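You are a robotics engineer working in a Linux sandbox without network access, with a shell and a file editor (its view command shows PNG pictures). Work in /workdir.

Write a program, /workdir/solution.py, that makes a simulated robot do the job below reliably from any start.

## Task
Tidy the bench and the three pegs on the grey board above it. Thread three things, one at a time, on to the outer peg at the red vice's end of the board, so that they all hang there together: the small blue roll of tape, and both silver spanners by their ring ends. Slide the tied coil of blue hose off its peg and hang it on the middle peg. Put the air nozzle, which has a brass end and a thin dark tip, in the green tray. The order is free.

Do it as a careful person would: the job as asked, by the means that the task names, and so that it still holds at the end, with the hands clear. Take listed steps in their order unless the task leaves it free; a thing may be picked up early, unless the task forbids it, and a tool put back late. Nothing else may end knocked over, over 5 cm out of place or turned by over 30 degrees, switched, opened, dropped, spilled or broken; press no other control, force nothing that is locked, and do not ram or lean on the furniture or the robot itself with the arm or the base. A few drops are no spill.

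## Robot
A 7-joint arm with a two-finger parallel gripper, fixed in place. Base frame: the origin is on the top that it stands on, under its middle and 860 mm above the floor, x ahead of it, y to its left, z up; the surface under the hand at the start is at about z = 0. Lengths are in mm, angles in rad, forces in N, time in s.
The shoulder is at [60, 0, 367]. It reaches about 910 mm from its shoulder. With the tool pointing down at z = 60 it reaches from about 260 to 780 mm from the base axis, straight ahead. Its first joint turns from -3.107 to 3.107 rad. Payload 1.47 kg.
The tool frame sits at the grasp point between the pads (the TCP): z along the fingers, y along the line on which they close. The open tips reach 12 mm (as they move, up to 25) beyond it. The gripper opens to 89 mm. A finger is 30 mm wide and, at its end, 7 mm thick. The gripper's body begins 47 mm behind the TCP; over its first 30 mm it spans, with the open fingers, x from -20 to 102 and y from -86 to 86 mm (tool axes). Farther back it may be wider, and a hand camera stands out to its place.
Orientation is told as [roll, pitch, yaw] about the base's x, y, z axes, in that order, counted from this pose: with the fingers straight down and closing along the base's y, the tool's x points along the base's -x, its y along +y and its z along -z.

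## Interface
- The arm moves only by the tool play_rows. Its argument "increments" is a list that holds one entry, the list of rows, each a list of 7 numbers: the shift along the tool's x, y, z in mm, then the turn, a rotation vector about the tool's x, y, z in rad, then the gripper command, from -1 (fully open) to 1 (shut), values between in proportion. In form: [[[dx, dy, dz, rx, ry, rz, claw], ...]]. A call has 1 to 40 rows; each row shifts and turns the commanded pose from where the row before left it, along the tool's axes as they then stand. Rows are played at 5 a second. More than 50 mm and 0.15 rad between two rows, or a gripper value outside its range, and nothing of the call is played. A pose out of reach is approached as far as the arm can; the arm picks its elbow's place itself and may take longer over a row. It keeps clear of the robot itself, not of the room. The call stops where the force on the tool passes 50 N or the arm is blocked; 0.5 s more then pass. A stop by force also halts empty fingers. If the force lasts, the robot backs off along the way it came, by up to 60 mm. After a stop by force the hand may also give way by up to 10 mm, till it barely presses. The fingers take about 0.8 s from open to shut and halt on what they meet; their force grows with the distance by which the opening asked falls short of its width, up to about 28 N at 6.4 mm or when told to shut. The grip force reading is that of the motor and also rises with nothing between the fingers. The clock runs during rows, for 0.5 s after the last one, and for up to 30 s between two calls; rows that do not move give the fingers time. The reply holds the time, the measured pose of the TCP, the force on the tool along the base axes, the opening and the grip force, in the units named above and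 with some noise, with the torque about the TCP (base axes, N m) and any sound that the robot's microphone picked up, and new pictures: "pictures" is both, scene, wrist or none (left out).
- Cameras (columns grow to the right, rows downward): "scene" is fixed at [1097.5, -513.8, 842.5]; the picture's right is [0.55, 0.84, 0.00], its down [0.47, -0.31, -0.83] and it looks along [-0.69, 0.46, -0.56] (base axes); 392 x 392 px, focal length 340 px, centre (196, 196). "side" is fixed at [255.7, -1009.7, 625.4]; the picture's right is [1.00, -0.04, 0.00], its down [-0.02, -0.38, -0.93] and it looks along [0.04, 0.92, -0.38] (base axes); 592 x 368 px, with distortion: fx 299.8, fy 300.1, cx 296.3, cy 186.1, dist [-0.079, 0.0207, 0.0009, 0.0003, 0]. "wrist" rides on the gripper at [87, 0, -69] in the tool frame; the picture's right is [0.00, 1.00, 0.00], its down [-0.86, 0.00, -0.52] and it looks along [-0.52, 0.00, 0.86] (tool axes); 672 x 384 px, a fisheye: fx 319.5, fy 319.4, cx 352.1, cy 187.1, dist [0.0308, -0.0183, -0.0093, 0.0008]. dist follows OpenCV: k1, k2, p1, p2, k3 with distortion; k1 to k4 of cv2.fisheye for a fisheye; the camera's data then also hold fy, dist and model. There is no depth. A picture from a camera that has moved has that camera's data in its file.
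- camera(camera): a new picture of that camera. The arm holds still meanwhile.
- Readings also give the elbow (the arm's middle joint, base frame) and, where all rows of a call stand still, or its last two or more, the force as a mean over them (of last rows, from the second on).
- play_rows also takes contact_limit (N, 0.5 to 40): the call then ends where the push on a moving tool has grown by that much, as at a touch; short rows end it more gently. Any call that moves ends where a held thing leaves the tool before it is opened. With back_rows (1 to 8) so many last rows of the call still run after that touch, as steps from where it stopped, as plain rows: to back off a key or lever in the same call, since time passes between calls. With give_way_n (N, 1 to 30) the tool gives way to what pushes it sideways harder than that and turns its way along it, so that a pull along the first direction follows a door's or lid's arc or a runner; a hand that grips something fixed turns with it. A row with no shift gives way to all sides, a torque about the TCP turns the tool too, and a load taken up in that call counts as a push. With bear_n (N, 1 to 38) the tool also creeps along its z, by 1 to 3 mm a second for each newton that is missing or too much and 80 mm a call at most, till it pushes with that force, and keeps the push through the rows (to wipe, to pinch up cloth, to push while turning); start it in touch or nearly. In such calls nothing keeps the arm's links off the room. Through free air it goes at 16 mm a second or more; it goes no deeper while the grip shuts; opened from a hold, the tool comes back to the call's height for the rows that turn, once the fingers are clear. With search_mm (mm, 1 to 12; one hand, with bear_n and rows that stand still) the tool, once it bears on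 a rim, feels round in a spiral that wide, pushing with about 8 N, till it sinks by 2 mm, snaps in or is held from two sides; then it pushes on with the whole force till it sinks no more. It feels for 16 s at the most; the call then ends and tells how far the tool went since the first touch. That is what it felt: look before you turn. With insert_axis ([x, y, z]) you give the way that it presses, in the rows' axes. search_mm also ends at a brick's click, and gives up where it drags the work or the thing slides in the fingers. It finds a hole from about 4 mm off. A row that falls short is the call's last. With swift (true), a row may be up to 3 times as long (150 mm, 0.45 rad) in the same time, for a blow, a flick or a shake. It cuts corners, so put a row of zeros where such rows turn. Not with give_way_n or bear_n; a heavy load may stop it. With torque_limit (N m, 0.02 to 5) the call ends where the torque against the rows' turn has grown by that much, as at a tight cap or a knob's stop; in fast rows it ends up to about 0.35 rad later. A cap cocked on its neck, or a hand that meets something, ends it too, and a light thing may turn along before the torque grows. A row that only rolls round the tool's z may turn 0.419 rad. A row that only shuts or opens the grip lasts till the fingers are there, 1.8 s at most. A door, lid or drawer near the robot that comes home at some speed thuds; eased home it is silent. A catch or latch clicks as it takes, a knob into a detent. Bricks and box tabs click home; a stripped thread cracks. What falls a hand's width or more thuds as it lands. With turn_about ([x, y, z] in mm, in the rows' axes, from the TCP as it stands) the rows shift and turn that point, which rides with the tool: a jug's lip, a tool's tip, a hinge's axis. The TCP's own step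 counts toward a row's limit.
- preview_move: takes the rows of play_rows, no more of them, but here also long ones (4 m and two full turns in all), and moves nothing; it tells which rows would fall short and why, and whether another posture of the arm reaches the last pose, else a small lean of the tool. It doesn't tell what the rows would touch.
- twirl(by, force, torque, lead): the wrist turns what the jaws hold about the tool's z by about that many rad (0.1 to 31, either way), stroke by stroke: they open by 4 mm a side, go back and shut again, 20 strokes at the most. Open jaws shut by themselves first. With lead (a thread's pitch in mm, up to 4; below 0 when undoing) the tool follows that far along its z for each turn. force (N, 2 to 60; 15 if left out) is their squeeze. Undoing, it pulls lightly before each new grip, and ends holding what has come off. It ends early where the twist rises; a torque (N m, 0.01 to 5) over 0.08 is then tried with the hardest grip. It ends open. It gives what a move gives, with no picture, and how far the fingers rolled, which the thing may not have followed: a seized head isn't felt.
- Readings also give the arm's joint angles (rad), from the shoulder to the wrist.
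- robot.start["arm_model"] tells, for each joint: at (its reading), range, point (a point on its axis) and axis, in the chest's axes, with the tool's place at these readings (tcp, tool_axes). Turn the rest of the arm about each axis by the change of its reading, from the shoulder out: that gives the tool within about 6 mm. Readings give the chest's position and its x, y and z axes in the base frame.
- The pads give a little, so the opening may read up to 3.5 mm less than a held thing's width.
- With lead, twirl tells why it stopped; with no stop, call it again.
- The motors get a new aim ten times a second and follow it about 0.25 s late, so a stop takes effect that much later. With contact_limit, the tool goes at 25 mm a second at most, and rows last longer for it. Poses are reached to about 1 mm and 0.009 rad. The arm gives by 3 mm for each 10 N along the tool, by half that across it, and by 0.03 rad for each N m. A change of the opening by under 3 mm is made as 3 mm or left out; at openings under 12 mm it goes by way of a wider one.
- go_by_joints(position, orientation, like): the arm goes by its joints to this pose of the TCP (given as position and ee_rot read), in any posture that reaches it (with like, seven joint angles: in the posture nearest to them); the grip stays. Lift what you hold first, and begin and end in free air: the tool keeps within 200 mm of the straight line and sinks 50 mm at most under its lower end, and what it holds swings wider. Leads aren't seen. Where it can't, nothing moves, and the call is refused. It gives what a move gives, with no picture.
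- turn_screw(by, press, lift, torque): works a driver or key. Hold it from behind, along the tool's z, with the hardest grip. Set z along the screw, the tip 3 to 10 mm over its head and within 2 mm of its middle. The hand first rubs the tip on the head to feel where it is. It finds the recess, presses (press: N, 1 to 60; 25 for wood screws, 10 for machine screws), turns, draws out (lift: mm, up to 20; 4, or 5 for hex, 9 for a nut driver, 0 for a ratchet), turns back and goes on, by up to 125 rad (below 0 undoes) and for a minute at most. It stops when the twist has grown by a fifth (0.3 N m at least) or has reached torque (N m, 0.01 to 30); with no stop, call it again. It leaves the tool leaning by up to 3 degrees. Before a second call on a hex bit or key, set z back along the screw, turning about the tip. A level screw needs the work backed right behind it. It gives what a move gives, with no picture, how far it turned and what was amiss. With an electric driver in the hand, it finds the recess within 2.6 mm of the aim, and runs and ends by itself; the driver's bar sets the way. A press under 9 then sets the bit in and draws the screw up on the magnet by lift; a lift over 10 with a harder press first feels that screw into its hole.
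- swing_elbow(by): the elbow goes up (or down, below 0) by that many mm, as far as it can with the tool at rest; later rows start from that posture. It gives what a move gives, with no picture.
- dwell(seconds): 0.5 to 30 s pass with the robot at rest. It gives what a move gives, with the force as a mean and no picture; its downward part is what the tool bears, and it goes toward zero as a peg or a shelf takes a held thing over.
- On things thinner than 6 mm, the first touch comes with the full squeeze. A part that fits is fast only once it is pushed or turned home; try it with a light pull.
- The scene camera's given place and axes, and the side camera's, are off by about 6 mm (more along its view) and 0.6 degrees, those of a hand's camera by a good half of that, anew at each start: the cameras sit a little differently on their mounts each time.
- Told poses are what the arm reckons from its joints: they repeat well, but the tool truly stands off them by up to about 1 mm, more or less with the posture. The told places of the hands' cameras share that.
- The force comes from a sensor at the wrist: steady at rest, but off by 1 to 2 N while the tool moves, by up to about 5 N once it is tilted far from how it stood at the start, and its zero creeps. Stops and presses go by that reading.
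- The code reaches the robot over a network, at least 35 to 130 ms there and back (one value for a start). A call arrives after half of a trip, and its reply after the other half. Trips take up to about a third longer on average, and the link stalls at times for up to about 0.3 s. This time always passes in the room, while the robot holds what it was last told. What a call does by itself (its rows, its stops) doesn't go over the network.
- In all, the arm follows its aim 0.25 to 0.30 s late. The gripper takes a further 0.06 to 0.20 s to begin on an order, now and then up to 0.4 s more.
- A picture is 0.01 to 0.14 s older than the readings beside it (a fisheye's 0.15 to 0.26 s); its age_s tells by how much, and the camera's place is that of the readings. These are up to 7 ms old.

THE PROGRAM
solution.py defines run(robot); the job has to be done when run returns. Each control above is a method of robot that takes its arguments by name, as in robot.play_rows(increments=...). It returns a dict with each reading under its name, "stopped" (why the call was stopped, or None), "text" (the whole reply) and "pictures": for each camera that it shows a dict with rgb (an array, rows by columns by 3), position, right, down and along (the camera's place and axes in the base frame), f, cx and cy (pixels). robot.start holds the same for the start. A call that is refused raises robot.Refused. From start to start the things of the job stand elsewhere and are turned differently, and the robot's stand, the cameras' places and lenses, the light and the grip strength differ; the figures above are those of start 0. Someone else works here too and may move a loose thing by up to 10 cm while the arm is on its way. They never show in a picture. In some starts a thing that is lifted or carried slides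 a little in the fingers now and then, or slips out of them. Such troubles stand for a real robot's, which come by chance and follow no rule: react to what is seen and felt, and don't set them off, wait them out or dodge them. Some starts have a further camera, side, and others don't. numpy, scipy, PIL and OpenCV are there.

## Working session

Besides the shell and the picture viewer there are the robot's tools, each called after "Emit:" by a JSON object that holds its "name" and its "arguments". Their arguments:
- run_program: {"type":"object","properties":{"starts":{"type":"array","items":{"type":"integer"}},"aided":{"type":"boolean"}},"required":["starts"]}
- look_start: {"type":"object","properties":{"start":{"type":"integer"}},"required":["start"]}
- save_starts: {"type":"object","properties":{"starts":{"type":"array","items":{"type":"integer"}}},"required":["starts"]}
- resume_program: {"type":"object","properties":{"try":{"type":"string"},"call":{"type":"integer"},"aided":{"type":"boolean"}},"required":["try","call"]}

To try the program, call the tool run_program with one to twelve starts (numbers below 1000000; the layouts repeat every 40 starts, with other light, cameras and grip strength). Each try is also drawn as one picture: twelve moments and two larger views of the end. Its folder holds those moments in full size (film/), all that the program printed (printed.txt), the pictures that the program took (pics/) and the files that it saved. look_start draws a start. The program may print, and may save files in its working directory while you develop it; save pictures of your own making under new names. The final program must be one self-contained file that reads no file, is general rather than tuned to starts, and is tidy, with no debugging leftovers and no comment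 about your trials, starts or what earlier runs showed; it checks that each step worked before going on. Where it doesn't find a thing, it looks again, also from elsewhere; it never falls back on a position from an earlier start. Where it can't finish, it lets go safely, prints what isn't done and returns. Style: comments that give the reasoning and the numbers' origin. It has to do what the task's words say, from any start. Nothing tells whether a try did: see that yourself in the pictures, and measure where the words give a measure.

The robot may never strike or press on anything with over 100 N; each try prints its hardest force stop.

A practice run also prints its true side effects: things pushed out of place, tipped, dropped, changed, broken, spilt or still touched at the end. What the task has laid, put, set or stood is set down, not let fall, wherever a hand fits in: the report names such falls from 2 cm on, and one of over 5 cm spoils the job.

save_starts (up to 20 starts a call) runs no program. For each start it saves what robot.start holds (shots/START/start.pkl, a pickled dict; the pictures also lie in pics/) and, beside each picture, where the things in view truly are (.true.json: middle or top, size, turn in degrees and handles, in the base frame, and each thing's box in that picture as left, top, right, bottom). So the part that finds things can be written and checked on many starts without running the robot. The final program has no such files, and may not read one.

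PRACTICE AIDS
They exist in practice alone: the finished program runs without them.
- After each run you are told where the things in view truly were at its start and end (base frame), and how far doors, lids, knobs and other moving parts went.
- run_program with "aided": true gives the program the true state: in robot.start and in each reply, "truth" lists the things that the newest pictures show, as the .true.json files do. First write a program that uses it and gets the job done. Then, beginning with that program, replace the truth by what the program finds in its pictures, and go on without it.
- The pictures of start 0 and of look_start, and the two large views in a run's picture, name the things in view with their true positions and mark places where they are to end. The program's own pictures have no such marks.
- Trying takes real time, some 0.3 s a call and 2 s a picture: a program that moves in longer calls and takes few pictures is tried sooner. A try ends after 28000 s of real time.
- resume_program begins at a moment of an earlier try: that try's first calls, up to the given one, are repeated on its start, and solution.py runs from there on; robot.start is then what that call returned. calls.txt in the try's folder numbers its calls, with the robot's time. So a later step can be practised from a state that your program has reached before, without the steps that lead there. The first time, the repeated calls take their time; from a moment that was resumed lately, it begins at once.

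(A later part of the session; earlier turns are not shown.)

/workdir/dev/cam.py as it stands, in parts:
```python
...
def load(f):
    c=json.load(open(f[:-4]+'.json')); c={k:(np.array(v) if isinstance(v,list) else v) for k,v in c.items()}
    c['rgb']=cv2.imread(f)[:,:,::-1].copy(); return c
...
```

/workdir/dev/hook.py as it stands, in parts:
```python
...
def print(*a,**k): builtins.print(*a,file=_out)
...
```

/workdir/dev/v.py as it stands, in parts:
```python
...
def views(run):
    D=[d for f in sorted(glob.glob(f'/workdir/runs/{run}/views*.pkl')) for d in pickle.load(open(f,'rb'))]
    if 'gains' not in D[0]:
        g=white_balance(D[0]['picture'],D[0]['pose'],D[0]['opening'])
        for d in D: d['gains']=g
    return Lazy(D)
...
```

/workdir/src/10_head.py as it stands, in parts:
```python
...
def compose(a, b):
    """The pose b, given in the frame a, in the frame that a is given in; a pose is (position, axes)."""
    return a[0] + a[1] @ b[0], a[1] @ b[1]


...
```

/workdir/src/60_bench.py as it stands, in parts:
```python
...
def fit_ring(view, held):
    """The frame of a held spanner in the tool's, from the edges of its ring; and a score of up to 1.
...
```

View /workdir/runs/060_start1067/film.png

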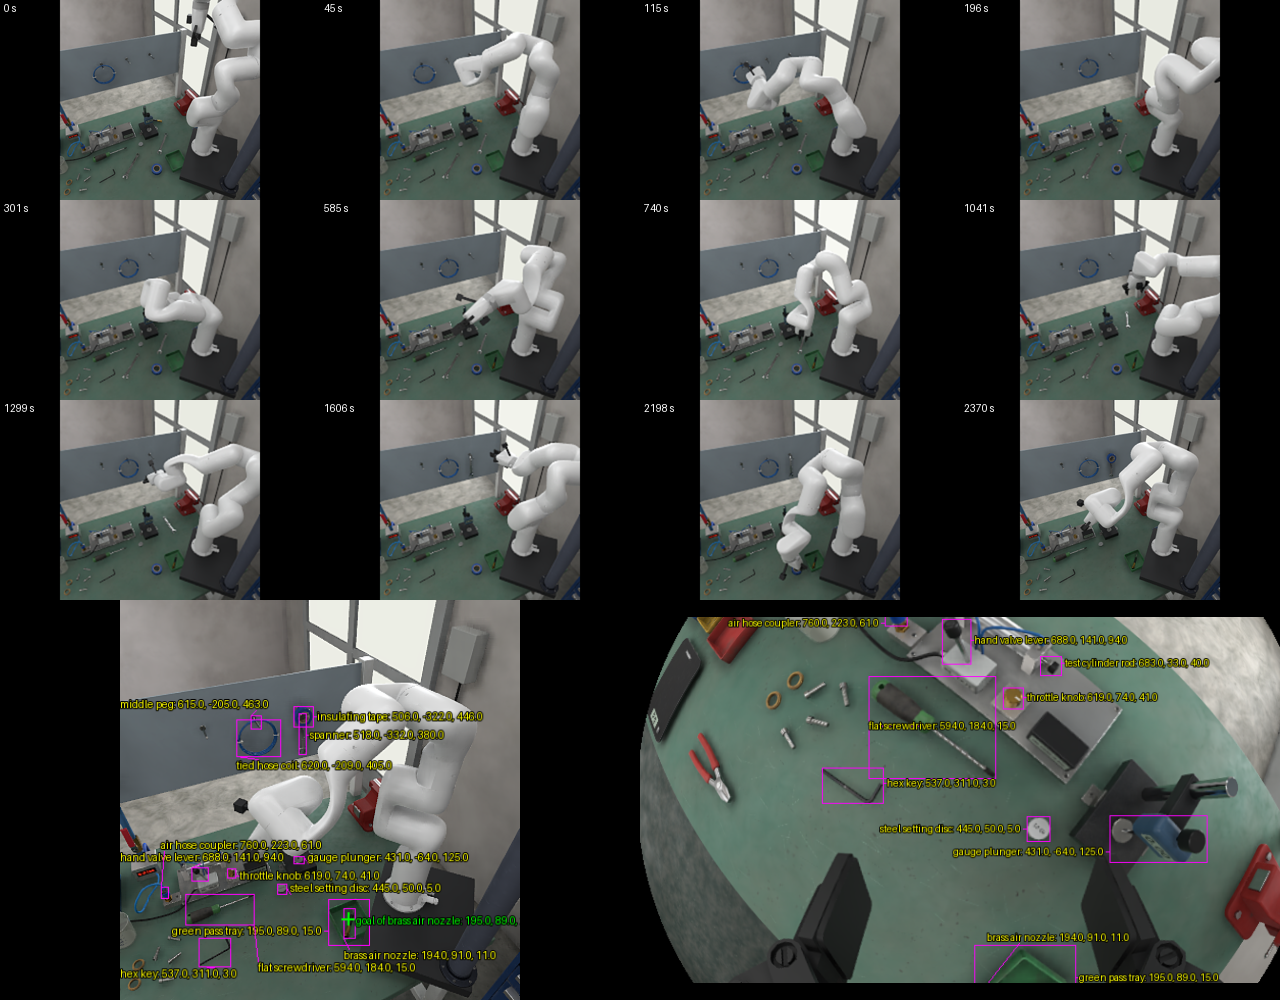

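```bash
cd /workdir; awk '$1>1040 && $1<1480' runs/060_start1035/log.txt | cut -c1-210 | grep -v "carry\|settle" | head -70
```

```text
1041.5    begin() = Way(6.2 cr0.0 end=[543.3 213.8  30.4] z=[   0.    0. -100.] x87 n=4 DRAG[ 31.8 -62.4]) 
1042.4    spot spanner 0.76 [514.7 338.1]/87 -> 0.83 [515.1 337.6]/87
1055.2    spot spanner 0.83 [515.1 337.6]/87 -> 0.72 [516.8 337.2]/85
1055.2    > push(spanner Way(6.2 cr0.0 end=[541.8 212.2  30.4] z=[   0.    0. -100.] x85 n=4 DRAG[ 31.8 -62.4]))
1062.2      stop: stopped in row 9: the force on the tool changed by as much as was aske F [ 0.  -0.4  0.5] at [512.9 274.8  30.4]
1088.0     round [548.6 274.9   0. ] {'spanner': ['0.92 [545.5 275.1]/86'], 'tape': ['0.85 [399.5 -89.7]/0'], 'nozzle': ['0.91 [535.1 -91.1]/-27'], 'tray': ['0.82 [529.6 -93.3]/13']}
1105.1    begin() = Way(0.0 cr0.0 end=[546.8 295.   26.3] z=[   0.    0. -100.] x86 n=3) 
1106.0    spot spanner 0.92 [545.5 275.1]/86 -> 0.94 [545.2 275. ]/86
1119.6    spot spanner 0.94 [545.2 275. ]/86 -> 0.91 [546.2 274.1]/86
1128.1     stop: stopped in row 8: the force on the tool changed by as much as was aske F [ 0.2 -0.8  1.1] at [547.6 294.3  25.4]
1135.2    fit_ring() = [0.76 [-21.6   0.8  24.8]/0] 
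1135.2    grip spanner True w 13.3 f 27.8 moved [-1.6  0.8 -1.5] [0. 4. 0.]
1139.0   > thread(39.50)
1151.7    begin() = Way(0.0 cr0.0 end=[569.6 567.5 405.7] z=[  0. 100.   7.] x-90 n=13 back310/14) 
1154.8    fit_ring() = [0.58 [-20.4   0.8  27.3]/0] 
1154.8    grip spanner False w 13.3 f 27.9 moved [0. 0. 0.] [0. 0. 0.]
1157.1    fit_ring() = [0.55 [-20.6   1.   27. ]/0] 
1157.1    grip spanner False w 13.3 f 28.2 moved [0. 0. 0.] [0. 0. 0.]
1157.1   ! thread(39.50) Failed("the spanner's ring is not to be seen in the hand")
1157.1  ! hang(spanner 2) Failed("the spanner's ring is not to be seen in the hand")
1157.1  > recover()
1166.6   > lay_aside()
1176.6    begin() = Way(0.3 cr0.0 end=[465.4  77.5  26.2] z=[  -5.    5. -100.] x135 n=3) 
1191.0     stop: stopped in row 7: the force on the tool changed by as much as was aske F [-0.2 -0.6  0.8] at [464.7  77.3  29.1]
1196.8  > hang(spanner 2)
1215.2   spanners_hanging() = 1 
1215.2   tape_hanging() = 0 
1215.2   > take(spanner )
1230.8    begin() = Way(0.0 cr0.0 end=[465.9  78.1  26.3] z=[   0.    0. -100.] x135 n=3) 
1231.7    spot spanner 0.00 [480.  64.]/135 -> 0.94 [477.3  62.5]/134
1244.9    spot spanner 0.94 [477.3  62.5]/134 -> 0.89 [479.   62.7]/134
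1252.2     stop: stopped in row 7: the force on the tool changed by as much as was aske F [ 0.1 -0.3  1.1] at [465.2  77.1  24.7]
1259.6    fit_ring() = [0.74 [-19.4   0.8  26.3]/0] 
1259.6    grip spanner True w 13.3 f 28.5 moved [0.6 0.8 0. ] [0. 0. 0.]
1263.4   > thread(39.50)
1295.1    begin() = Way(0.0 cr0.0 end=[569.6 567.4 405.2] z=[  0. 100.  -0.] x90 n=13 back310/14) 
1298.4    fit_ring() = [0.60 [-26.9   0.8  26.7]/0] 
1298.4    grip spanner False w 13.3 f 28.2 moved [0. 0. 0.] [0. 0. 0.]
1300.5    fit_ring() = [0.61 [-27.2   0.6  26.3]/0] 
1300.5    grip spanner False w 13.3 f 28.2 moved [0. 0. 0.] [0. 0. 0.]
1300.5   ! thread(39.50) Failed("the spanner's ring is not to be seen in the hand")
1300.5  ! hang(spanner 2) Failed("the spanner's ring is not to be seen in the hand")
1300.5  > recover()
1310.2   > lay_aside()
1321.0    begin() = Way(0.7 cr0.0 end=[529.7 205.2  26.3] z=[   0.    0. -100.] x135 n=3) 
1335.6     stop: stopped in row 7: the force on the tool changed by as much as was aske F [-0.2 -0.7 -0.1] at [529.5 206.3  28.3]
1341.3  > hang(spanner 2)
1354.2   SWING from [-1.42, -0.72, 1.36, 2.47, 0.3, -0.73, 0.9] to [-1.28, -1.72, 1.54, 2.21, 0.21, -1.17, 1.63] got [-1.38, -0.6, 1.7, 2.32, 0.49, -1.02, 0.54] [596.8 197.2 586.2]
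1370.7   spanners_hanging() = 1 
1370.7   tape_hanging() = 0 
1370.7   > take(spanner )
1394.1    begin() = Way(0.0 cr0.0 end=[529.9 206.1  26.3] z=[   0.    0. -100.] x135 n=3) 
1395.0    spot spanner 0.00 [544. 192.]/135 -> 0.93 [548.3 186.4]/134
1399.9    begin() = Way(0.0 cr0.0 end=[534.3 200.7  26.3] z=[   0.    0. -100.] x134 n=3) 
1400.8    spot spanner 0.93 [548.3 186.4]/134 -> 0.94 [547.9 186.7]/134
1414.7    spot spanner 0.94 [547.9 186.7]/134 -> 0.91 [549.3 186.4]/134
1421.2     stop: stopped in row 8: the force on the tool changed by as much as was aske F [-0.4 -0.6  1.4] at [535.2 200.5  24.9]
1429.1    fit_ring() = [0.74 [-19.8   0.4  26.3]/0] 
1429.1    grip spanner True w 13.3 f 27.5 moved [0.2 0.4 0. ] [0. 0. 0.]
1432.9   > thread(39.50)
1442.1    begin() = Way(0.0 cr0.0 end=[570.  567.4 405.6] z=[  0. 100.  -0.] x90 n=13 back310/14) 
1445.2    fit_ring() = [0.76 [-18.3   0.8  26.6]/0] 
1445.2    grip spanner True w 13.3 f 27.7 moved [1.5 0.4 0.3] [ 0. -1.  0.]
1462.5    stop: stopped in row 7: the force on the tool changed by as much as was aske F [ 1.1 -0.3  0.3] at [570.2 567.2 401.2]
```

```bash
cd /workdir; awk '$1>410 && $1<1600' runs/060_start1037/log.txt | cut -c1-200 | grep -v "carry" | head -90
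```

```text
 413.4   > thread(52.50)
 423.5    begin() = Way(0.0 cr0.0 end=[470.4 581.  405.4] z=[  1. 100.   3.] x-91 n=13 back310/14) 
 424.8    HEARD thud
 424.8    stop: stopped in row 4: the held thing left the tool; the commanded pose is  F [3.1 3.  0. ] at [467.7 299.8 451.8]
 424.8   ! thread(52.50) Failed('stopped in row 4: the held thing left the tool; the commanded pose is now the measured one')
 424.8  ! hang(spanner 1) Failed('stopped in row 4: the held thing left the tool; the commanded pose is now the measured one')
 424.8  > recover()
 425.6   LETGO spanner w 0.0 at [467.6 300.  451.8] z [ 1.  96.1 27.6]
 442.1   round [467.6 299.9 451.7] {'spanner': ['0.95 [498.8 183.1]/71', '^0.64 [394.9 251.9]/85'], 'tape': ['0.92 [411.4 -84.8]/0'], 'nozzle': ['0.91 [605.8 -50.8]/56'], 'tray': ['0.88 [606.3 -57.7]/
 442.1  > hang(spanner 1)
 463.1   spanners_hanging() = 0 
 463.1   tape_hanging() = 0 
 463.1   > take(spanner )
 475.7    begin() = Way(0.0 cr0.0 end=[505.2 202.1  26.3] z=[   0.    0. -100.] x71 n=3) 
 476.5    spot spanner 0.95 [498.8 183.1]/71 -> 0.95 [499.1 182.8]/71
 490.2    spot spanner 0.95 [499.1 182.8]/71 -> 0.91 [499.7 181.8]/72
 498.3     stop: stopped in row 8: the force on the tool changed by as much as was aske F [-0.2  0.9  1.6] at [506.1 200.1  25.2]
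 498.3    settle([[506.  200.8  26.3]/72] 1.53) = 0.47 
 505.4    fit_ring() = [0.79 [-19.7  -0.6  25.9]/0] 
 505.4    grip spanner True w 13.2 f 28.1 moved [ 0.3 -0.6 -0.3] [0. 1. 0.]
 509.2   > thread(52.50)
 540.3    begin() = Way(0.0 cr0.0 end=[470.2 581.  405.3] z=[  1. 100.   2.] x-91 n=13 back310/14) 
 543.4    fit_ring() = [0.73 [-25.3  -0.8  25.4]/0] 
 543.4    grip spanner True w 13.2 f 27.8 moved [-5.7 -0.2 -0.5] [0. 1. 0.]
 561.6    stop: stopped in row 9: the force on the tool changed by as much as was aske F [3.1 2.3 0.3] at [470.4 580.1 406.6]
 588.3   spanners_hanging() = 1 
 588.3   tape_hanging() = 0 
 588.3  > hang(spanner 2)
 588.3   > take(spanner )
 601.2    begin() = Way(0.2 cr0.0 end=[406.9 250.8  37. ] z=[   0.    0. -100.] x-50 n=4 TOPPLE[74.7 -6.5]) 
 602.1    spot spanner ^0.64 [394.9 251.9]/85 -> None
 639.9    round [394.9 251.9   0. ] {'spanner': [], 'tape': ['0.92 [411.4 -84.8]/0'], 'nozzle': ['0.91 [605.8 -50.8]/56'], 'tray': ['0.88 [606.3 -57.7]/14']}
 639.9    > survey( 0.00)
 709.2    seen {'spanner': ['^0.77 [393.9 254. ]/85'], 'tape': ['0.92 [411.4 -84.8]/0'], 'nozzle': ['0.91 [605.8 -50.8]/56'], 'tray': ['0.88 [606.3 -57.7]/14']} vice (np.float64(31168.0), array([727.4
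 723.2    begin() = Way(0.2 cr0.0 end=[405.9 252.9  37. ] z=[   0.    0. -100.] x-50 n=4 TOPPLE[74.7 -6.7]) 
 724.9    spot spanner ^0.77 [393.9 254. ]/85 -> None
 765.8    round [393.9 254.    0. ] {'spanner': [], 'tape': ['0.92 [411.4 -84.8]/0'], 'nozzle': ['0.91 [605.8 -50.8]/56'], 'tray': ['0.88 [606.3 -57.7]/14']}
 765.8    > survey( 0.00)
 837.2    seen {'spanner': ['^0.75 [394.3 253.6]/85'], 'tape': ['0.92 [411.4 -84.8]/0'], 'nozzle': ['0.91 [605.8 -50.8]/56'], 'tray': ['0.88 [606.3 -57.7]/14']} vice (np.float64(31168.0), array([727.4
 851.2    begin() = Way(0.2 cr0.0 end=[406.3 252.6  37. ] z=[   0.    0. -100.] x-50 n=4 TOPPLE[74.7 -6.5]) 
 852.8    spot spanner ^0.75 [394.3 253.6]/85 -> ^0.48 [397.4 262.3]/84
 856.7    begin() = Way(0.5 cr0.5 end=[409.4 261.1  37. ] z=[   0.    0. -100.] x-51 n=4 TOPPLE[74.6 -7.3]) 
 857.6    spot spanner ^0.48 [397.4 262.3]/84 -> ^0.45 [397.5 262.1]/84
 869.4    spot spanner ^0.45 [397.5 262.1]/84 -> None
 908.5    round [397.5 262.1   0. ] {'spanner': [], 'tape': ['0.92 [411.4 -84.8]/0'], 'nozzle': ['0.91 [605.8 -50.8]/56'], 'tray': ['0.88 [606.3 -57.7]/14']}
 908.5    > survey( 0.00)
 983.5    seen {'spanner': ['^0.79 [393.8 254.3]/85'], 'tape': ['0.92 [411.4 -84.8]/0'], 'nozzle': ['0.91 [605.8 -50.8]/56'], 'tray': ['0.88 [606.3 -57.7]/14']} vice (np.float64(31168.0), array([727.4
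 999.5    begin() = Way(-0.1 cr0.6 end=[405.8 253.2  37. ] z=[   0.    0. -100.] x-95 n=4 TOPPLE[74.7 -6.9]) 
1000.3    spot spanner ^0.79 [393.8 254.3]/85 -> ^0.50 [398.2 258.5]/85
1005.3    begin() = Way(0.2 cr0.9 end=[410.2 257.3  37. ] z=[   0.    0. -100.] x-95 n=4 TOPPLE[74.7 -7.1]) 
1006.1    spot spanner ^0.50 [398.2 258.5]/85 -> ^0.49 [398.1 259.6]/85
1018.4    spot spanner ^0.49 [398.1 259.6]/85 -> None
1064.8    round [398.1 259.6   0. ] {'spanner': [], 'tape': ['0.92 [411.4 -84.8]/0'], 'nozzle': ['0.91 [605.8 -50.8]/56'], 'tray': ['0.88 [606.3 -57.7]/14']}
1064.8    > survey( 0.00)
1134.0    seen {'spanner': ['^0.74 [394.1 253.9]/85'], 'tape': ['0.92 [411.4 -84.8]/0'], 'nozzle': ['0.91 [605.8 -50.8]/56'], 'tray': ['0.88 [606.3 -57.7]/14']} vice (np.float64(46144.0), array([779.1
1147.9    begin() = Way(1.4 cr0.0 end=[412.8 244.7  41. ] z=[-27.  32. -91.] x-50 n=4 TOPPLE[74.7 -6.8]) 
1149.5    spot spanner ^0.74 [394.1 253.9]/85 -> None
1149.5   ! take(spanner ) Failed('the spanner was never where it had been seen')
1149.5  ! hang(spanner 2) Failed('the spanner was never where it had been seen')
1149.5  > recover()
1152.6  > hang(spanner 2)
1152.6   > take(spanner )
1187.3    round [394.1 253.9   0. ] {'spanner': [], 'tape': ['0.92 [411.4 -84.8]/0'], 'nozzle': ['0.91 [605.8 -50.8]/56'], 'tray': ['0.88 [606.3 -57.7]/14']}
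1187.3    > survey( 0.00)
1262.8    seen {'spanner': ['^0.72 [393.8 254.2]/85'], 'tape': ['0.92 [411.4 -84.8]/0'], 'nozzle': ['0.91 [605.8 -50.8]/56'], 'tray': ['0.88 [606.3 -57.7]/14']} vice (np.float64(46144.0), array([779.1
1274.3    begin() = Way(1.2 cr0.0 end=[404.8 242.6  41. ] z=[  4.  42. -91.] x85 n=4 TOPPLE[74.7 -6.6]) 
1275.9    spot spanner ^0.72 [393.8 254.2]/85 -> ^0.47 [395.9 252.9]/85
1288.5    spot spanner ^0.47 [395.9 252.9]/85 -> None
1325.7    round [395.9 252.9   0. ] {'spanner': [], 'tape': ['0.92 [411.4 -84.8]/0'], 'nozzle': ['0.91 [605.8 -50.8]/56'], 'tray': ['0.88 [606.3 -57.7]/14']}
1325.7    > survey( 0.00)
1397.3    seen {'spanner': ['^0.75 [394.1 254.9]/85'], 'tape': ['0.92 [411.4 -84.8]/0'], 'nozzle': ['0.91 [605.8 -50.8]/56'], 'tray': ['0.88 [606.3 -57.7]/14']} vice (np.float64(46144.0), array([779.1
1410.8    begin() = Way(1.4 cr0.0 end=[412.8 245.7  41. ] z=[-27.  32. -91.] x130 n=4 TOPPLE[74.7 -6.7]) 
1412.5    spot spanner ^0.75 [394.1 254.9]/85 -> ^0.60 [395.9 251.6]/85
1425.8    spot spanner ^0.60 [395.9 251.6]/85 -> None
1474.0    round [395.9 251.6   0. ] {'spanner': [], 'tape': ['0.92 [411.4 -84.8]/0'], 'nozzle': ['0.91 [605.8 -50.8]/56'], 'tray': ['0.88 [606.3 -57.7]/14']}
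1474.0    > survey( 0.00)
1540.8    seen {'spanner': ['^0.70 [393.9 253.9]/85'], 'tape': ['0.92 [411.4 -84.8]/0'], 'nozzle': ['0.91 [605.8 -50.8]/56'], 'tray': ['0.88 [606.3 -57.7]/14']} vice (np.float64(46144.0), array([779.1
1557.5    begin() = Way(1.9 cr0.0 end=[397.8 246.1  41. ] z=[ 32.  27. -91.] x40 n=4 TOPPLE[74.7 -6.3]) 
1558.4    spot spanner ^0.70 [393.9 253.9]/85 -> ^0.47 [396.6 252.7]/85
1570.8    spot spanner ^0.47 [396.6 252.7]/85 -> ^0.35 [399.1 258.1]/85
1570.8    > push(spanner Way(1.9 cr0.0 end=[403.  250.3  41. ] z=[ 32.  27. -91.] x40 n=4 TOPPLE[74.7 -6.3]))
1599.0     round [473.8 251.8   0. ] {'spanner': ['0.93 [412.6 261.8]/87'], 'tape': ['0.92 [411.4 -84.8]/0'], 'nozzle': ['0.91 [605.8 -50.8]/56'], 'tray': ['0.88 [606.3 -57.7]/14']}
```

```bash
cd /workdir; cat dev/p.py dev/v.py; cat > dev/e.py <<'E'
import pickle,glob,sys
for run,lo,hi in (('060_start1035',1130,1450),('060_start1037',590,1580)):
    V=[v for f in sorted(glob.glob(f'runs/{run}/views*.pkl')) for v in pickle.load(open(f,'rb'))]
    print(run,[(i,round(v['time']),v['tag'].split('/')[-1]) for i,v in enumerate(V) if lo<v['time']<hi and v['tag'].split('/')[-1] not in('survey',)])
E
python3 dev/e.py
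```

```text
import sys,cv2,json,numpy as np
run=sys.argv[1]; cols=int(sys.argv[2]); sc=float(sys.argv[3]); ims=[]
for n in sys.argv[4:]:
    f='/workdir/runs/%s/pics/%03d_wrist'%(run,int(n)); im=cv2.imread(f+'.png'); j=json.load(open(f+'.json'))
    im=cv2.resize(im,None,fx=sc,fy=sc,interpolation=cv2.INTER_AREA)
    cv2.putText(im,'%s %s'%(n,[round(x) for x in j['position']]),(5,15),0,0.5,(0,255,255),1); ims.append(im)
while len(ims)%cols: ims.append(ims[0]*0)
cv2.imwrite('/workdir/dev/a.png',np.vstack([np.hstack(ims[i:i+cols]) for i in range(0,len(ims),cols)]))
exec(open('/workdir/dev/common.py').read())
class Lazy:
    def __init__(s,D): s.D=D
    def __len__(s): return len(s.D)
    def __getitem__(s,i):
        if isinstance(i,slice): return Lazy(s.D[i])
        d=s.D[i]; v=View(d['picture'],d['pose'],d['opening'],d['mount'],d['gains']); v.d=d; v.tag=d['tag']; return v
    def at(s,t): return s[min(range(len(s.D)),key=lambda i:abs(s.D[i]['time']-t))]
def views(run):
    D=[d for f in sorted(glob.glob(f'/workdir/runs/{run}/views*.pkl')) for d in pickle.load(open(f,'rb'))]
    if 'gains' not in D[0]:
        g=white_balance(D[0]['picture'],D[0]['pose'],D[0]['opening'])
        for d in D: d['gains']=g
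    return Lazy(D)
def label(im,t):
    im=np.ascontiguousarray(np.clip(im,0,255).astype(np.uint8)); cv2.putText(im,t,(4,16),0,0.55,(255,255,0),1); return im
if __name__=='__main__' and sys.argv[0].endswith('/v.py'):
    V=views(sys.argv[1])
    if len(sys.argv)==2: print(' '.join('%d:%s@%.0f'%(i,v.tag.split('/')[-1],v.d['time']) for i,v in enumerate(V)))
    else: save('/workdir/dev/a.png',[label(V[int(i)].rgb*1.2,i+' '+V[int(i)].tag) for i in sys.argv[4:]],int(sys.argv[2]),float(sys.argv[3]))
060_start1035 [(73, 1135, 'take'), (74, 1155, 'thread'), (75, 1157, 'thread'), (76, 1215, 'hang'), (77, 1232, 'take'), (78, 1245, 'take'), (79, 1260, 'take'), (80, 1298, 'thread'), (81, 1300, 'thread'), (82, 1371, 'hang'), (83, 1395, 'take'), (84, 1401, 'take'), (85, 1415, 'take'), (86, 1429, 'take'), (87, 1445, 'thread')]
060_start1037 [(46, 602, 'take'), (47, 610, 'take'), (48, 630, 'take'), (49, 640, 'take'), (56, 725, 'take'), (57, 733, 'take'), (58, 750, 'take'), (59, 766, 'take'), (66, 853, 'take'), (67, 858, 'take'), (68, 869, 'take'), (69, 882, 'take'), (70, 898, 'take'), (71, 908, 'take'), (78, 1000, 'take'), (79, 1006, 'take'), (80, 1018, 'take'), (81, 1034, 'take'), (82, 1050, 'take'), (83, 1065, 'take'), (90, 1150, 'take'), (91, 1159, 'take'), (92, 1176, 'take'), (93, 1187, 'take'), (100, 1276, 'take'), (101, 1288, 'take'), (102, 1300, 'take'), (103, 1316, 'take'), (104, 1326, 'take'), (111, 1412, 'take'), (112, 1426, 'take'), (113, 1440, 'take'), (114, 1458, 'take'), (115, 1474, 'take'), (122, 1558, 'take'), (123, 1571, 'take')]
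```

```bash
cd /workdir; cat src/60_bench.py
```

```text
# ------------------------------------------------------------- finding the things on the bench

BENCH_HUE = (0.155, 0.08)  # the greenness and blueness of the bench's mat
RING_X = 74.4              # from a spanner's middle to the middle of its ring
RING_RADII = (7.3, 10.5)
TAPE_RADII = (16.0, 20.0, 31.0)  # its bore, its card core, its outside


def material(view, name):
    """How much each pixel looks like that material, from 0 to 1; the limits lie between the things' hues."""
    green, blue = view.green - BENCH_HUE[0], view.blue - BENCH_HUE[1]
    if name.startswith("not "):
        return 1 - material(view, name[4:])
    if name == "backdrop":  # the mat, which a sheen may pale, or the blue rag
        backdrop = np.maximum(ramp(green, -0.105, -0.06) * ramp(np.abs(blue), 0.25, 0.12), material(view, "blue"))
        return cv2.dilate(backdrop, np.ones((3, 3)))  # bright things bleed their hue a pixel into it
    if name == "deep blue":  # the tape's tread, unlike the rag; highlights pale it in stripes, which are bridged
        return cv2.dilate(ramp(blue, 0.6, 0.85), np.ones((11, 11)))
    return {"bare": lambda: ramp(green, -0.09, -0.04) * ramp(green, 0.14, 0.08) * ramp(np.abs(blue), 0.25, 0.12),
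            "tray": lambda: ramp(green, 0.04, 0.12) * ramp(np.abs(blue), 0.35, 0.2),
            "grey": lambda: ramp(green, -0.04, -0.11) * ramp(np.abs(blue + 0.1), 0.4, 0.25),
            "blue": lambda: ramp(blue, 0.2, 0.4),
            "brass": lambda: ramp(blue, -0.25, -0.5) * ramp(green, -0.45, -0.3),
            "red": lambda: ramp(green, -0.45, -0.6) * ramp(blue, -0.5, -0.8)}[name]()


def bar(x, y, start, end, half_width):
    """The distance from a bar along x, below zero inside it; the outlines below are such distances."""
    return np.maximum(np.maximum(start - x, x - end), np.abs(y) - half_width)


def annulus(x, y, inner, outer):
    return np.abs(np.hypot(x, y) - (inner + outer) / 2) - (outer - inner) / 2


def spanner_outline(x, y):
    head = np.maximum(np.hypot(x + 73.5, y) - 14.5, -bar(x, y, -100, -70, 6.5))
    return np.minimum.reduce([annulus(x - RING_X, y, *RING_RADII), head, bar(x, y, -66, 66, 6.3 - x / 55)])


def edge_outline(x, y):
    return bar(x, y, -86, 86, 4.5)


def tape_outline(x, y):
    return np.hypot(x, y) - TAPE_RADII[2]


def rim_outline(x, y):
    return bar(x, y, -TAPE_RADII[2], TAPE_RADII[2], 9.5)


def nozzle_outline(x, y):
    return np.minimum.reduce([bar(x, y, 38, 50, 8), bar(x, y, -27, 40, 6), bar(x, y, -51, 0, 2)])


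def tray_outline(x, y):
    return bar(x, y, -55, 55, 50)


def round_about(outline, near, far, side=0):
    """A band along an outline; with a side, only on its left (1) or right (-1)."""
    return lambda x, y: np.maximum.reduce([near - outline(x, y), outline(x, y) - far, -side * y - 9 * (side == 0)])


class Shape:
    """A kind of thing as it lies: x runs along it, toward a spanner's ring or the nozzle's brass end.

    It looks the same again after a turn by period. Each part is (material, outline, heights). A fit of the
    parts is trusted from sure on, which lies about 0.1 above that of the best look-alikes.
    """

    def __init__(self, name, outline, radius, thickness, period, sure, parts, standing=None):
        self.name, self.outline, self.radius, self.thickness = name, outline, radius, thickness
        self.period, self.sure, self.parts = period, sure, parts
        self.standing = standing  # the shape that it shows if it has come to stand on its edge after a fall
        size = np.clip(thickness / 2, 7, 15)
        x, y = np.mgrid[-radius:radius + 1:size, -2 * size:2.1 * size:size].reshape(2, -1)
        self.spheres = np.array([(u, v, thickness / 2, size) for u, v in zip(x, y) if outline(u, v) < 0])

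    def points(self, frame):
        """The centres of the spheres that cover it where it lies in that frame."""
        return placed(frame, self.spheres[:, :3])


SPANNER_ON_EDGE = Shape("spanner", edge_outline, 100, 24, np.pi, 0.62, [
    ("grey", lambda x, y: bar(x, y, -62, 62, 3), [12]), ("grey", lambda x, y: bar(np.abs(x), y, 62, 84, 3), [12]),
    ("backdrop", round_about(edge_outline, 5, 12, 1), [12]), ("backdrop", round_about(edge_outline, 5, 12, -1), [12]),
    ("backdrop", lambda x, y: bar(np.abs(x), y, 93, 99, 5), [12])])
SPANNER = Shape("spanner", spanner_outline, 98, 9, 2 * np.pi, 0.55, [
    ("grey", lambda x, y: spanner_outline(x, y) + 20 * (np.abs(x) > 58), [6]),
    ("grey", lambda x, y: spanner_outline(x, y) + 20 * (np.abs(x) < 45), [6]),
    ("backdrop", round_about(spanner_outline, 1.5, 8, 1), [6]),
    ("backdrop", round_about(spanner_outline, 1.5, 8, -1), [6])], SPANNER_ON_EDGE)
TAPE_ON_RIM = Shape("tape", rim_outline, 52, 62, np.pi, 0.87, [
    ("blue", lambda x, y: bar(x, y, -9, 9, 7), [4, 58]), ("blue", lambda x, y: bar(np.abs(x), y, 22, 30, 8), [31]),
    ("deep blue", rim_outline, [31]), ("not blue", round_about(rim_outline, 3, 12), [0, 31, 62])])
TAPE = Shape("tape", tape_outline, 48, 19, 0, 0.68, [
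    ("blue", lambda x, y: annulus(x, y, *TAPE_RADII[1:]), [19]),
    ("not blue", lambda x, y: annulus(x, y, 10, TAPE_RADII[1]), [19]),
    ("not blue", round_about(tape_outline, 3, 12), [0, 19])], TAPE_ON_RIM)
NOZZLE = Shape("nozzle", nozzle_outline, 62, 16, 2 * np.pi, 0.63, [
    ("brass", lambda x, y: bar(x, y, 13, 50, 6), [9]), ("grey", lambda x, y: bar(x, y, -27, 11, 3), [8]),
    ("backdrop", round_about(nozzle_outline, 2, 9), [8])])
TRAY = Shape("tray", tray_outline, 86, 30, np.pi, 0.55, [
    ("tray", round_about(tray_outline, -12, 0), [2, 30]), ("not tray", round_about(tray_outline, 0, 10), [2, 30])])
KINDS = (SPANNER, TAPE, NOZZLE, TRAY)


def lying(position, yaw):
    """The frame of a thing that lies on the bench."""
    return np.array([position[0], position[1], 0.0]), turn(UP * yaw)


def placed(frame, points):
    return frame[0] + np.asarray(points) @ frame[1].T


def in_sight(view, points):
    """1 where the points are in the picture and hidden neither by the hand nor by the robot's plate."""
    seen = view.sample(view.shows(), points)
    for z in PLATE[:, 2]:
        share = (z - points[..., 2:]) / (view.position[2] - points[..., 2:] + 1e-6)
        xy = (points + (view.position - points) * share)[..., :2]
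        seen[(xy > PLATE[0, :2]).all(-1) & (xy < PLATE[1, :2]).all(-1) & (np.abs(share[..., 0] - 0.5) < 0.5)] = 0
    return seen


def shape_scores(view, shape, frame, reach, pitch, angles, telling):
    """How well the shape fits, by angle, y and x about that frame: the product of its parts' fits.

    telling(view, points) is 1 for the points at which the picture counts, 0 for the others.
    """
    half = int(shape.radius / pitch)
    steps = np.arange(-half - int(reach / pitch), half + int(reach / pitch) + 1) * pitch
    grid = frame[0] + steps[:, None, None] * frame[1][:, 1] + steps[:, None] * frame[1][:, 0]
    x, y = np.meshgrid(*[np.arange(-half, half + 1) * pitch] * 2)
    scores = 1
    for name, outline, heights in shape.parts:
        planes = np.array([grid + z * frame[1][:, 2] for z in heights])
        seen, image = telling(view, planes).min(0), view.sample(material(view, name), planes)
        # A tall thing stands only where it shows both at its foot and at its top.
        image = seen * (image.max(0) if name.startswith("not ") else image.min(0))
        fits = []
        for cos, sin in zip(np.cos(angles), np.sin(angles)):
            mask = ramp(outline(x * cos + y * sin, y * cos - x * sin), pitch / 2, -pitch / 2)
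            match, shown = (cv2.matchTemplate(i, mask / mask.sum(), cv2.TM_CCORR) for i in (image, seen))
            fits.append((match + 0.1 * (1 - shown)) / (shown + 0.2 * (1 - shown)))  # a hidden part counts half
        scores = scores * np.array(fits)
    return scores


def refine(view, shape, frame, reach=10, telling=in_sight):
    """The shape's score and frame, found within that reach and 8 degrees of the given one."""
    angles = np.arange(-8, 9, 2) * DEG if shape.period else np.zeros(1)
    scores = shape_scores(view, shape, frame, reach, 1.0, angles, telling)
    _, (k, _) = peak(scores.max((1, 2))[None])
    score, place = peak(scores[int(round(k))])
    angle = np.interp(k, np.arange(len(angles)), angles)
    return score, (frame[0] + frame[1][:, :2] @ (place - reach), frame[1] @ turn(UP * angle))


class Thing:
    """Something on the bench: its shape, how well that fitted the picture, and its frame."""

    def __init__(self, shape, score, frame):
        self.shape, self.score, self.frame = shape, score, frame
        self.place, self.points = frame[0], shape.points(frame)
        self.sure, self.stands = score > shape.sure, shape not in KINDS
        self.rank = score + self.sure * (2 - self.stands)  # to lie flat is by far the likelier

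    def distance(self, place):
        return np.linalg.norm((self.place - place)[:2])

    def overlaps(self, other):
        """Whether the two would have to be one and the same."""
        x, y, _ = (other.place - self.place) @ self.frame[1]
        return np.hypot(x, y) < 28 or self.shape.outline(x, y) < 10


def find_shape(view, shape, near, reach, telling):
    """The things of that shape, if only a poor likeness, within that reach of a place on the bench."""
    origin = lying(near, 0)
    angles = np.arange(0, shape.period + 1e-3, 6 * DEG)
    scores = shape_scores(view, shape, origin, reach, 3.0, angles, telling)
    best, found = scores.max(0), []
    places = np.argwhere((best > 0.25) & (best == ndimage.maximum_filter(best, 21)))
    for row, column in sorted(places, key=lambda place: -best[tuple(place)])[:4]:
        position = origin[0][:2] + 3.0 * (np.array([column, row]) - len(best) // 2)
        angle = angles[scores[:, row, column].argmax()]
        fits = [refine(view, shape, lying(position, angle + half), telling=telling)
                for half in (0, np.pi)[:1 + (shape is SPANNER)]]
        # A bright ring swells in the picture and may pass for the open end, unless that is in sight as well.
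        fit = max(fits, key=lambda f: f[0] + 0.09 * telling(view, placed(f[1], [[RING_X, 0, 6]]))[0])
        found.append(Thing(shape, *fit))
    return [thing for thing in found if thing.score > 0.3]


def displacement(shape, was, now):
    """The least move, in the base frame, that brings a lying thing from one frame to the other."""
    angle = bearing(now[1][:, 0]) - bearing(was[1][:, 0])
    angle = (angle + shape.period / 2) % shape.period - shape.period / 2 if shape.period else 0.0
    return now[0] - turn(UP * angle) @ was[0], turn(UP * angle)


def fit_ring(view, held):
    """The frame of a held spanner in the tool's, from the edges of its ring; and a score of up to 1.

    Between the pads it can slide along itself and pivot; the small shift aside takes up the camera's error.
    """
    image = cv2.GaussianBlur(np.log(view.rgb + 12), (0, 0), 0.8)
    angles = np.arange(0, 360, 7.5) * DEG
    radial = np.array([heading(a) for a in angles])
    camera = compose(invert(compose(view.pose, held)), (view.position, view.axes))[0] - [RING_X, 0, 0]
    facing, free, top = radial @ camera > 9, np.cos(angles) > -0.75, UP * SPANNER.thickness
    # The rim of the hole, its far rim where the wall inside shows, and the outline but for the shank.
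    normals = np.vstack([radial, radial[radial @ camera < -9], radial[free]])
    edges = np.vstack([RING_RADII[0] * radial + top, RING_RADII[0] * radial[radial @ camera < -9],
                       (RING_RADII[1] * radial + top * ~facing[:, None])[free]]) + [RING_X, 0, 0]
    pinch, best = np.array([0, 0, tip_reach(12) - 3]), np.zeros(3)
    for spans, steps in (((16, 4, 12), (0.8, 0.8, 4)), ((2.4, 0.8, 4), (0.2, 0.2, 1))):
        slides, asides, pivots = (b + np.arange(-span, span + 0.01, step) for b, span, step in zip(best, spans, steps))
        shifts = np.array([[slide, aside, 0] for slide in slides for aside in asides])
        results = []
        for pivot in pivots:
            spin = turn([0, pivot * DEG, 0])
            frame = compose((pinch - spin @ pinch, spin), held)
            origin, axes = compose(view.pose, frame)
            outer, inner = (view.sample(image, origin + (shifts[:, None] + edges + side * normals) @ axes.T)
                            for side in (0.45, -0.45))
            scores = np.tanh(np.linalg.norm(outer - inner, axis=-1) / 0.3).mean(1) - 0.003 * abs(pivot)
            k = np.argmax(scores)
            results.append((scores[k], [*shifts[k, :2], pivot], compose(frame, (shifts[k], np.eye(3)))))
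        score, best, frame = max(results, key=lambda result: result[0])
    return score, frame


def spanners_hanging(view, bend, into):
    """How many spanners hang on a peg, in a view from some 40 degrees aside.

    They mirror the room, so only their sharp upright edges tell: those of one span 10 to 14 mm, of two 16 to 23.
    """
    middle = bend + into * ROD_LENGTH / 2
    steps, drops = np.arange(-42.0, 42, 0.5), np.arange(58.0, 112, 1.5)  # below where the tape ends
    points = middle + steps[:, None] * unit(np.cross(middle - view.position, UP)) - drops[:, None, None] * UP
    image = ndimage.uniform_filter1d(view.sample(cv2.GaussianBlur(np.log(view.rgb + 12), (0, 0), 0.7), points), 5, 0)
    shown = view.sample(view.shows(), points)[:, 3:]
    sharp = (np.linalg.norm(image[:, 3:] - image[:, :-3], axis=-1) * shown).sum(0) > 0.14 * np.maximum(shown.sum(0), 12)
    return 0 if not sharp.any() else 1 if np.ptp(steps[3:][sharp]) < 15.2 else 2


def tape_hanging(view, bend, into):
    """1 if the tape's blue face shows on a peg, else 0; spanners before it hide up to half of it."""
    middle = bend - UP * (TAPE_RADII[0] - ROD_RADIUS)
    face = circle(middle, np.mean(TAPE_RADII[1:]), np.cross(into, UP), UP)
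    points = face + np.arange(-10.0, ROD_LENGTH, 3)[:, None, None] * into
    return int(view.sample(material(view, "blue"), points).mean(1).max() > 0.35)


def largest_patch(mask):
    patches = ndimage.label(mask)[0]
    return patches == 1 + np.argmax(np.bincount(patches.ravel(), minlength=2)[1:])


class Bench:
    """What may stand on the bench: the space through which no view has yet shown bare mat."""

    CELL, LAYER, REACH = 8.0, 15.0, 960.0

    def __init__(self):
        steps, heights = np.arange(-self.REACH, self.REACH, self.CELL), np.arange(3.0, TRANSIT_Z + 60, self.LAYER)
        self.points = np.stack(np.meshgrid(steps, steps, heights, indexing="ij"), -1)
        self.ground = self.points[:, :, 0]
        self.solid = self.points[..., 2] < TRANSIT_Z - 10
        self.bare = np.zeros(self.ground.shape[:2], bool)   # as the newest view of each place showed it
        self.green = np.zeros(self.ground.shape[:2], bool)  # the tray, which may cover a corner of the top
        self.inland = np.zeros(self.ground.shape[:2])       # how far each place lies within the bench's edge
        self.risks = np.zeros(self.ground.shape[:2])        # the chance of losing a thing that falls there
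        self.vice = (5000.0, None)  # the largest red patch so far: its area in square mm, and its middle

    def add(self, view):
        red = largest_patch(view.sample(material(view, "red"), self.points[:, :, 3]) > 0.5)
        if red.sum() * self.CELL ** 2 > self.vice[0]:
            self.vice = (red.sum() * self.CELL ** 2, self.ground[red].mean(0))
        bare = material(view, "bare") * view.shows()
        if bare.max() > 0.8:  # the gauge's column has the mat's hue, but is darker
            bare = cv2.erode(bare * (view.light > np.median(view.light[bare > 0.8]) - 0.4), np.ones((3, 3)))
        points = self.points[self.solid]
        pixels = np.round(view.project(points)).astype(int)
        inside = ((pixels >= 0) & (pixels < bare.shape[::-1])).all(1) & (points[:, 2] < view.position[2])
        self.solid[self.solid] = ~inside | (bare[tuple((pixels * inside[:, None]).T[::-1])] < 0.8)
        seen = in_sight(view, self.ground) > 0.9
        self.bare[seen] = view.sample(material(view, "bare"), self.ground)[seen] > 0.6
        foot, rim = (view.sample(material(view, "tray"), self.ground + z * UP) for z in (0, TRAY.thickness))
        self.green |= seen & (np.minimum(foot, rim) > 0.5)
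        self.find_edge()

    def find_edge(self):
        """The bench's top is the hull of the largest bare patch, as the floor has green specks too."""
        cells = np.argwhere(largest_patch(ndimage.binary_opening(~self.solid[:, :, 0] | self.green, np.ones((5, 5)))))
        top = np.zeros(self.inland.shape, np.uint8)
        if len(cells):
            cv2.fillConvexPoly(top, cv2.convexHull(cells[:, ::-1].astype(np.int32)), 1)
        self.inland = ndimage.distance_transform_edt(top, self.CELL)
        # A thing that falls from the hand comes to rest some 80 mm off: on the floor it is lost, on clutter it may be.
        self.risks = ndimage.gaussian_filter(np.where(top, 0.4 * self.solid[:, :, 0], 1.0), 80 / self.CELL)

    def cells(self, points):
        indices = np.round((points - self.ground[0, 0])[..., :2] / self.CELL).astype(int)
        return tuple(np.moveaxis(np.clip(indices, 0, len(self.ground) - 1), -1, 0))

    def from_edge(self, points):
        return self.inland[self.cells(points)]

    def risk(self, points):
        return self.risks[self.cells(points)]

    def was_bare(self, thing):
        """Whether bare mat has shown where a thing lies now, so that it must have come there since."""
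        under = self.solid[:, :, 0][self.cells(thing.points)][self.from_edge(thing.points) > 0]
        return under.sum() < 0.55 * len(under)

    def under(self, thing):
        """The cells that a thing covers; if it has always lain there, also the fringe that it hid from all views."""
        x, y, _ = np.moveaxis((self.ground - thing.place) @ thing.frame[1], -1, 0)
        return thing.shape.outline(x, y) < (4 if self.was_bare(thing) else 14)

    def vacate(self, thing):
        self.solid[self.under(thing)] = False

    def telling(self, view, points):
        """Beyond the edge the picture tells nothing: a thing may jut out there, and the floor has the hue of steel."""
        return in_sight(view, points) * (self.from_edge(points) > 0)

    def find(self, view, kind, fell_at, near=None, reach=520):
        """What looks like a thing of that kind, best first; fell_at is where one has fallen from, or None."""
        near, telling = view.position if near is None else near, self.telling
        found = [thing for thing in find_shape(view, kind, near, reach, telling) if self.from_edge(thing.place)]
        if kind.standing and fell_at is not None:  # these plain shapes have many look-alikes, so more is asked
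            found += [thing for thing in find_shape(view, kind.standing, near, reach, telling)
                      if thing.distance(fell_at) < 450 and self.from_edge(thing.place) > 35 and self.was_bare(thing)]
        found.sort(key=lambda thing: -thing.rank)
        return [thing for k, thing in enumerate(found) if not any(better.overlaps(thing) for better in found[:k])]

    def open_top(self):
        """The cells of the top but for its rim and what the robot's plate covers."""
        xy = self.ground[..., :2]
        return (self.inland > 25) & ~((xy > PLATE[0, :2] - 25) & (xy < PLATE[1, :2] + 25)).all(-1)

    def clutter(self, known):
        """A function that gives the distances of points from all that may stand there, but for the known things."""
        solid = self.solid & (self.open_top() & self.solid[:, :, 0])[..., None]
        for thing in known:
            solid[self.under(thing)] = False
        # Space that was only ever seen against the floor floats; real things rise from the top.
        solid = ndimage.binary_propagation(solid & (self.points[..., 2] < self.LAYER), np.ones((3, 3, 3)), solid)
        solid = np.flip(np.logical_or.accumulate(np.flip(solid, 2), 2), 2)
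        size = np.array([self.CELL, self.CELL, self.LAYER])
        solid[0, 0, 0] = True  # the distances need something to be counted from
        distance = ndimage.distance_transform_edt(~solid, size) - ndimage.distance_transform_edt(solid, size)
        return lambda points: ndimage.map_coordinates(
            distance, np.moveaxis((points - self.points[0, 0, 0]) / size, -1, 0), order=1, mode="nearest")

    def free_places(self, radius):
        """Points of the bench with that much bare mat all round, or the roomiest that there are."""
        room = ndimage.distance_transform_edt(self.bare & self.open_top(), self.CELL)[::4, ::4]
        return self.ground[::4, ::4][room >= min(radius, 0.8 * room.max())]
```

```bash
cd /workdir; python3 dev/v.py 060_start1035 2 0.9 74 80 87 73; cp dev/a.png dev/b.png; python3 dev/v.py 060_start1037 2 0.9 46 47 68 113
```

```text
(no output)
```

View /workdir/dev/b.png

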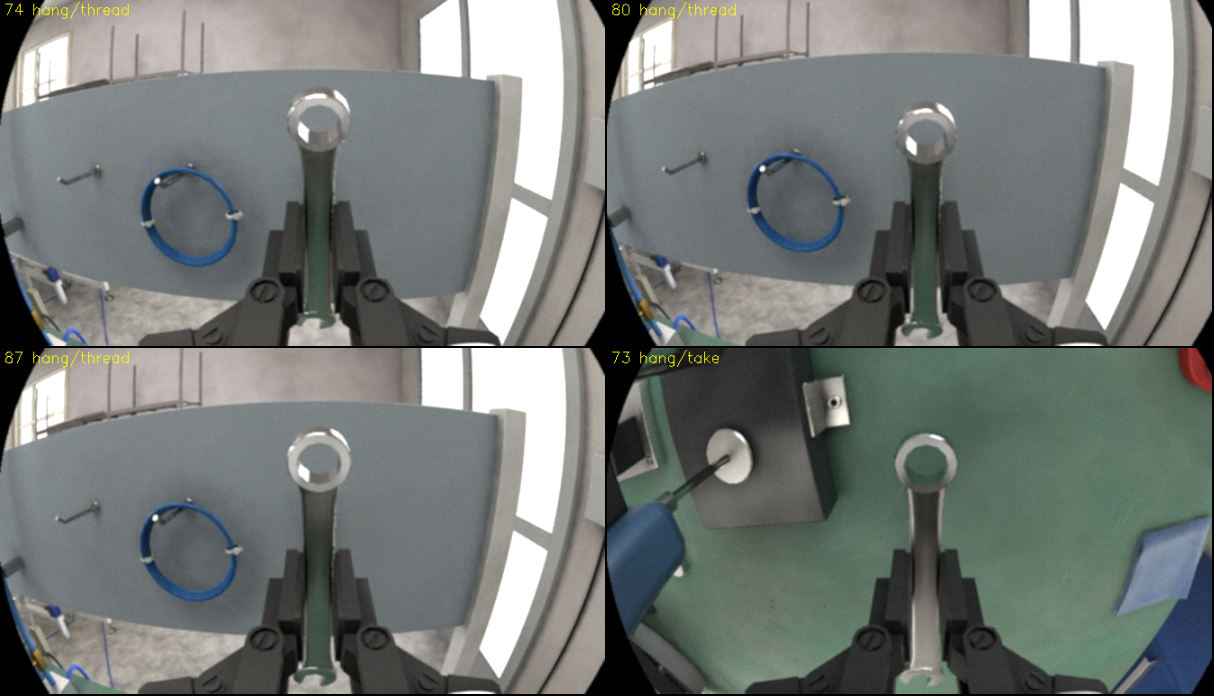

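View /workdir/dev/a.png

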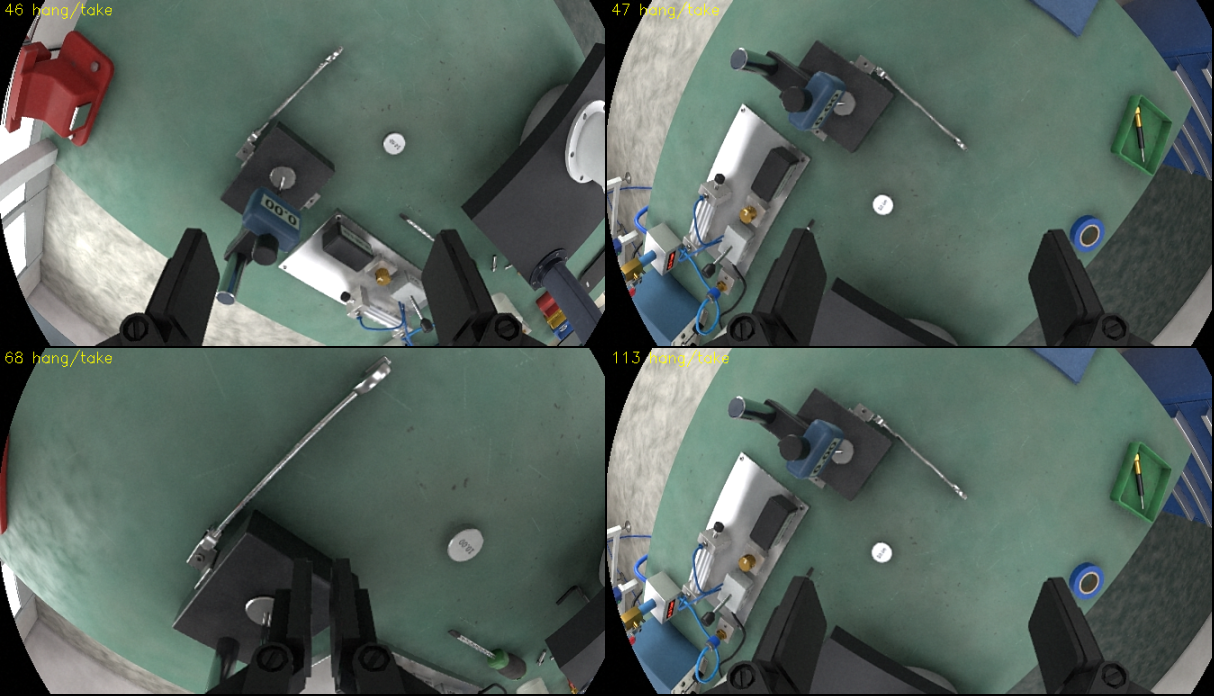

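```bash
cd /workdir; cat dev/common.py | head -20; cat > dev/e.py <<'E'
exec(open('/workdir/dev/v.py').read())
good=[];bad=[]
runs=sorted(glob.glob('/workdir/runs/060_*'))+sorted(glob.glob('/workdir/runs/057_*'))
for r in runs:
    r=r.split('/')[-1]
    try: V=views(r)
    except Exception: continue
    for v in V:
        if v.tag.endswith('thread') and v.d['held'] is not None and 11<v.d['opening']<15:
            h=v.d['held']; s,f=fit_ring(v,h); good.append(s)
            b=[fit_ring(v,compose(f,(np.array([d,0,0.]),np.eye(3))))[0] for d in (-30,-22,22,30)]
            bad.append(b)
good=np.array(good);bad=np.array(bad)
print(len(good),np.sort(good).round(2).tolist()); print(np.sort(bad,0)[-8:].round(2).tolist()); print(np.median(bad,0).round(2).tolist())
E
python3 dev/e.py
```

```text
import glob,pickle,json,sys,os,time
for f in sorted(glob.glob('/workdir/src/*.py')): exec(compile(open(f).read(),f,'exec'))
np.set_printoptions(suppress=True,precision=2,linewidth=170)
def pose_of(r): return np.array(r['position'],float),Rotation.from_euler('xyz',r['ee_rot']).as_matrix()@TOOL_AT_ZERO
def start(s): return pickle.load(open(f'/workdir/shots/{s}/start.pkl','rb'))
def truth(s):
    T={}
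    for f in glob.glob(f'/workdir/shots/{s%40}/pics/*.true.json'):
        for t in json.load(open(f))['things']: T[(t['name'],tuple(t.get('centre',t.get('top'))))]=t
    out={}
    for k,t in sorted(T.items()): out.setdefault(k[0],[]).append(t)
    return out
def dataset():
    for f in sorted(glob.glob('/workdir/runs/00[56]*/data.pkl')):
        s=int(f.split('start')[1].split('/')[0]); tr,d=pickle.load(open(f,'rb'))
        cast=colour_cast(*d[0][1:4])
        yield s,[(tag,View(p,pose,op,np.zeros(6),cast)) for tag,p,pose,op,q in d]
def save(name,ims,cols,sc=1):
    ims=[np.clip(i,0,255).astype(np.uint8) for i in ims]; ims=[i if i.ndim==3 else np.dstack([i]*3) for i in ims]
    if sc!=1: ims=[cv2.resize(i,None,fx=sc,fy=sc,interpolation=cv2.INTER_AREA if sc<1 else cv2.INTER_CUBIC) for i in ims]
58 [0.55, 0.58, 0.6, 0.61, 0.64, 0.64, 0.64, 0.64, 0.65, 0.65, 0.65, 0.66, 0.67, 0.68, 0.68, 0.69, 0.7, 0.7, 0.71, 0.73, 0.73, 0.74, 0.74, 0.74, 0.75, 0.75, 0.76, 0.76, 0.77, 0.77, 0.77, 0.77, 0.77, 0.77, 0.78, 0.78, 0.78, 0.78, 0.79, 0.8, 0.8, 0.8, 0.8, 0.8, 0.8, 0.8, 0.8, 0.81, 0.81, 0.81, 0.81, 0.81, 0.82, 0.82, 0.82, 0.82, 0.83, 0.84]
[[0.55, 0.59, 0.55, 0.44], [0.55, 0.59, 0.55, 0.46], [0.55, 0.62, 0.55, 0.46], [0.56, 0.65, 0.56, 0.48], [0.56, 0.65, 0.57, 0.48], [0.58, 0.67, 0.57, 0.48], [0.58, 0.68, 0.59, 0.5], [0.58, 0.68, 0.69, 0.51]]
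[0.5, 0.46, 0.47, 0.24]
```

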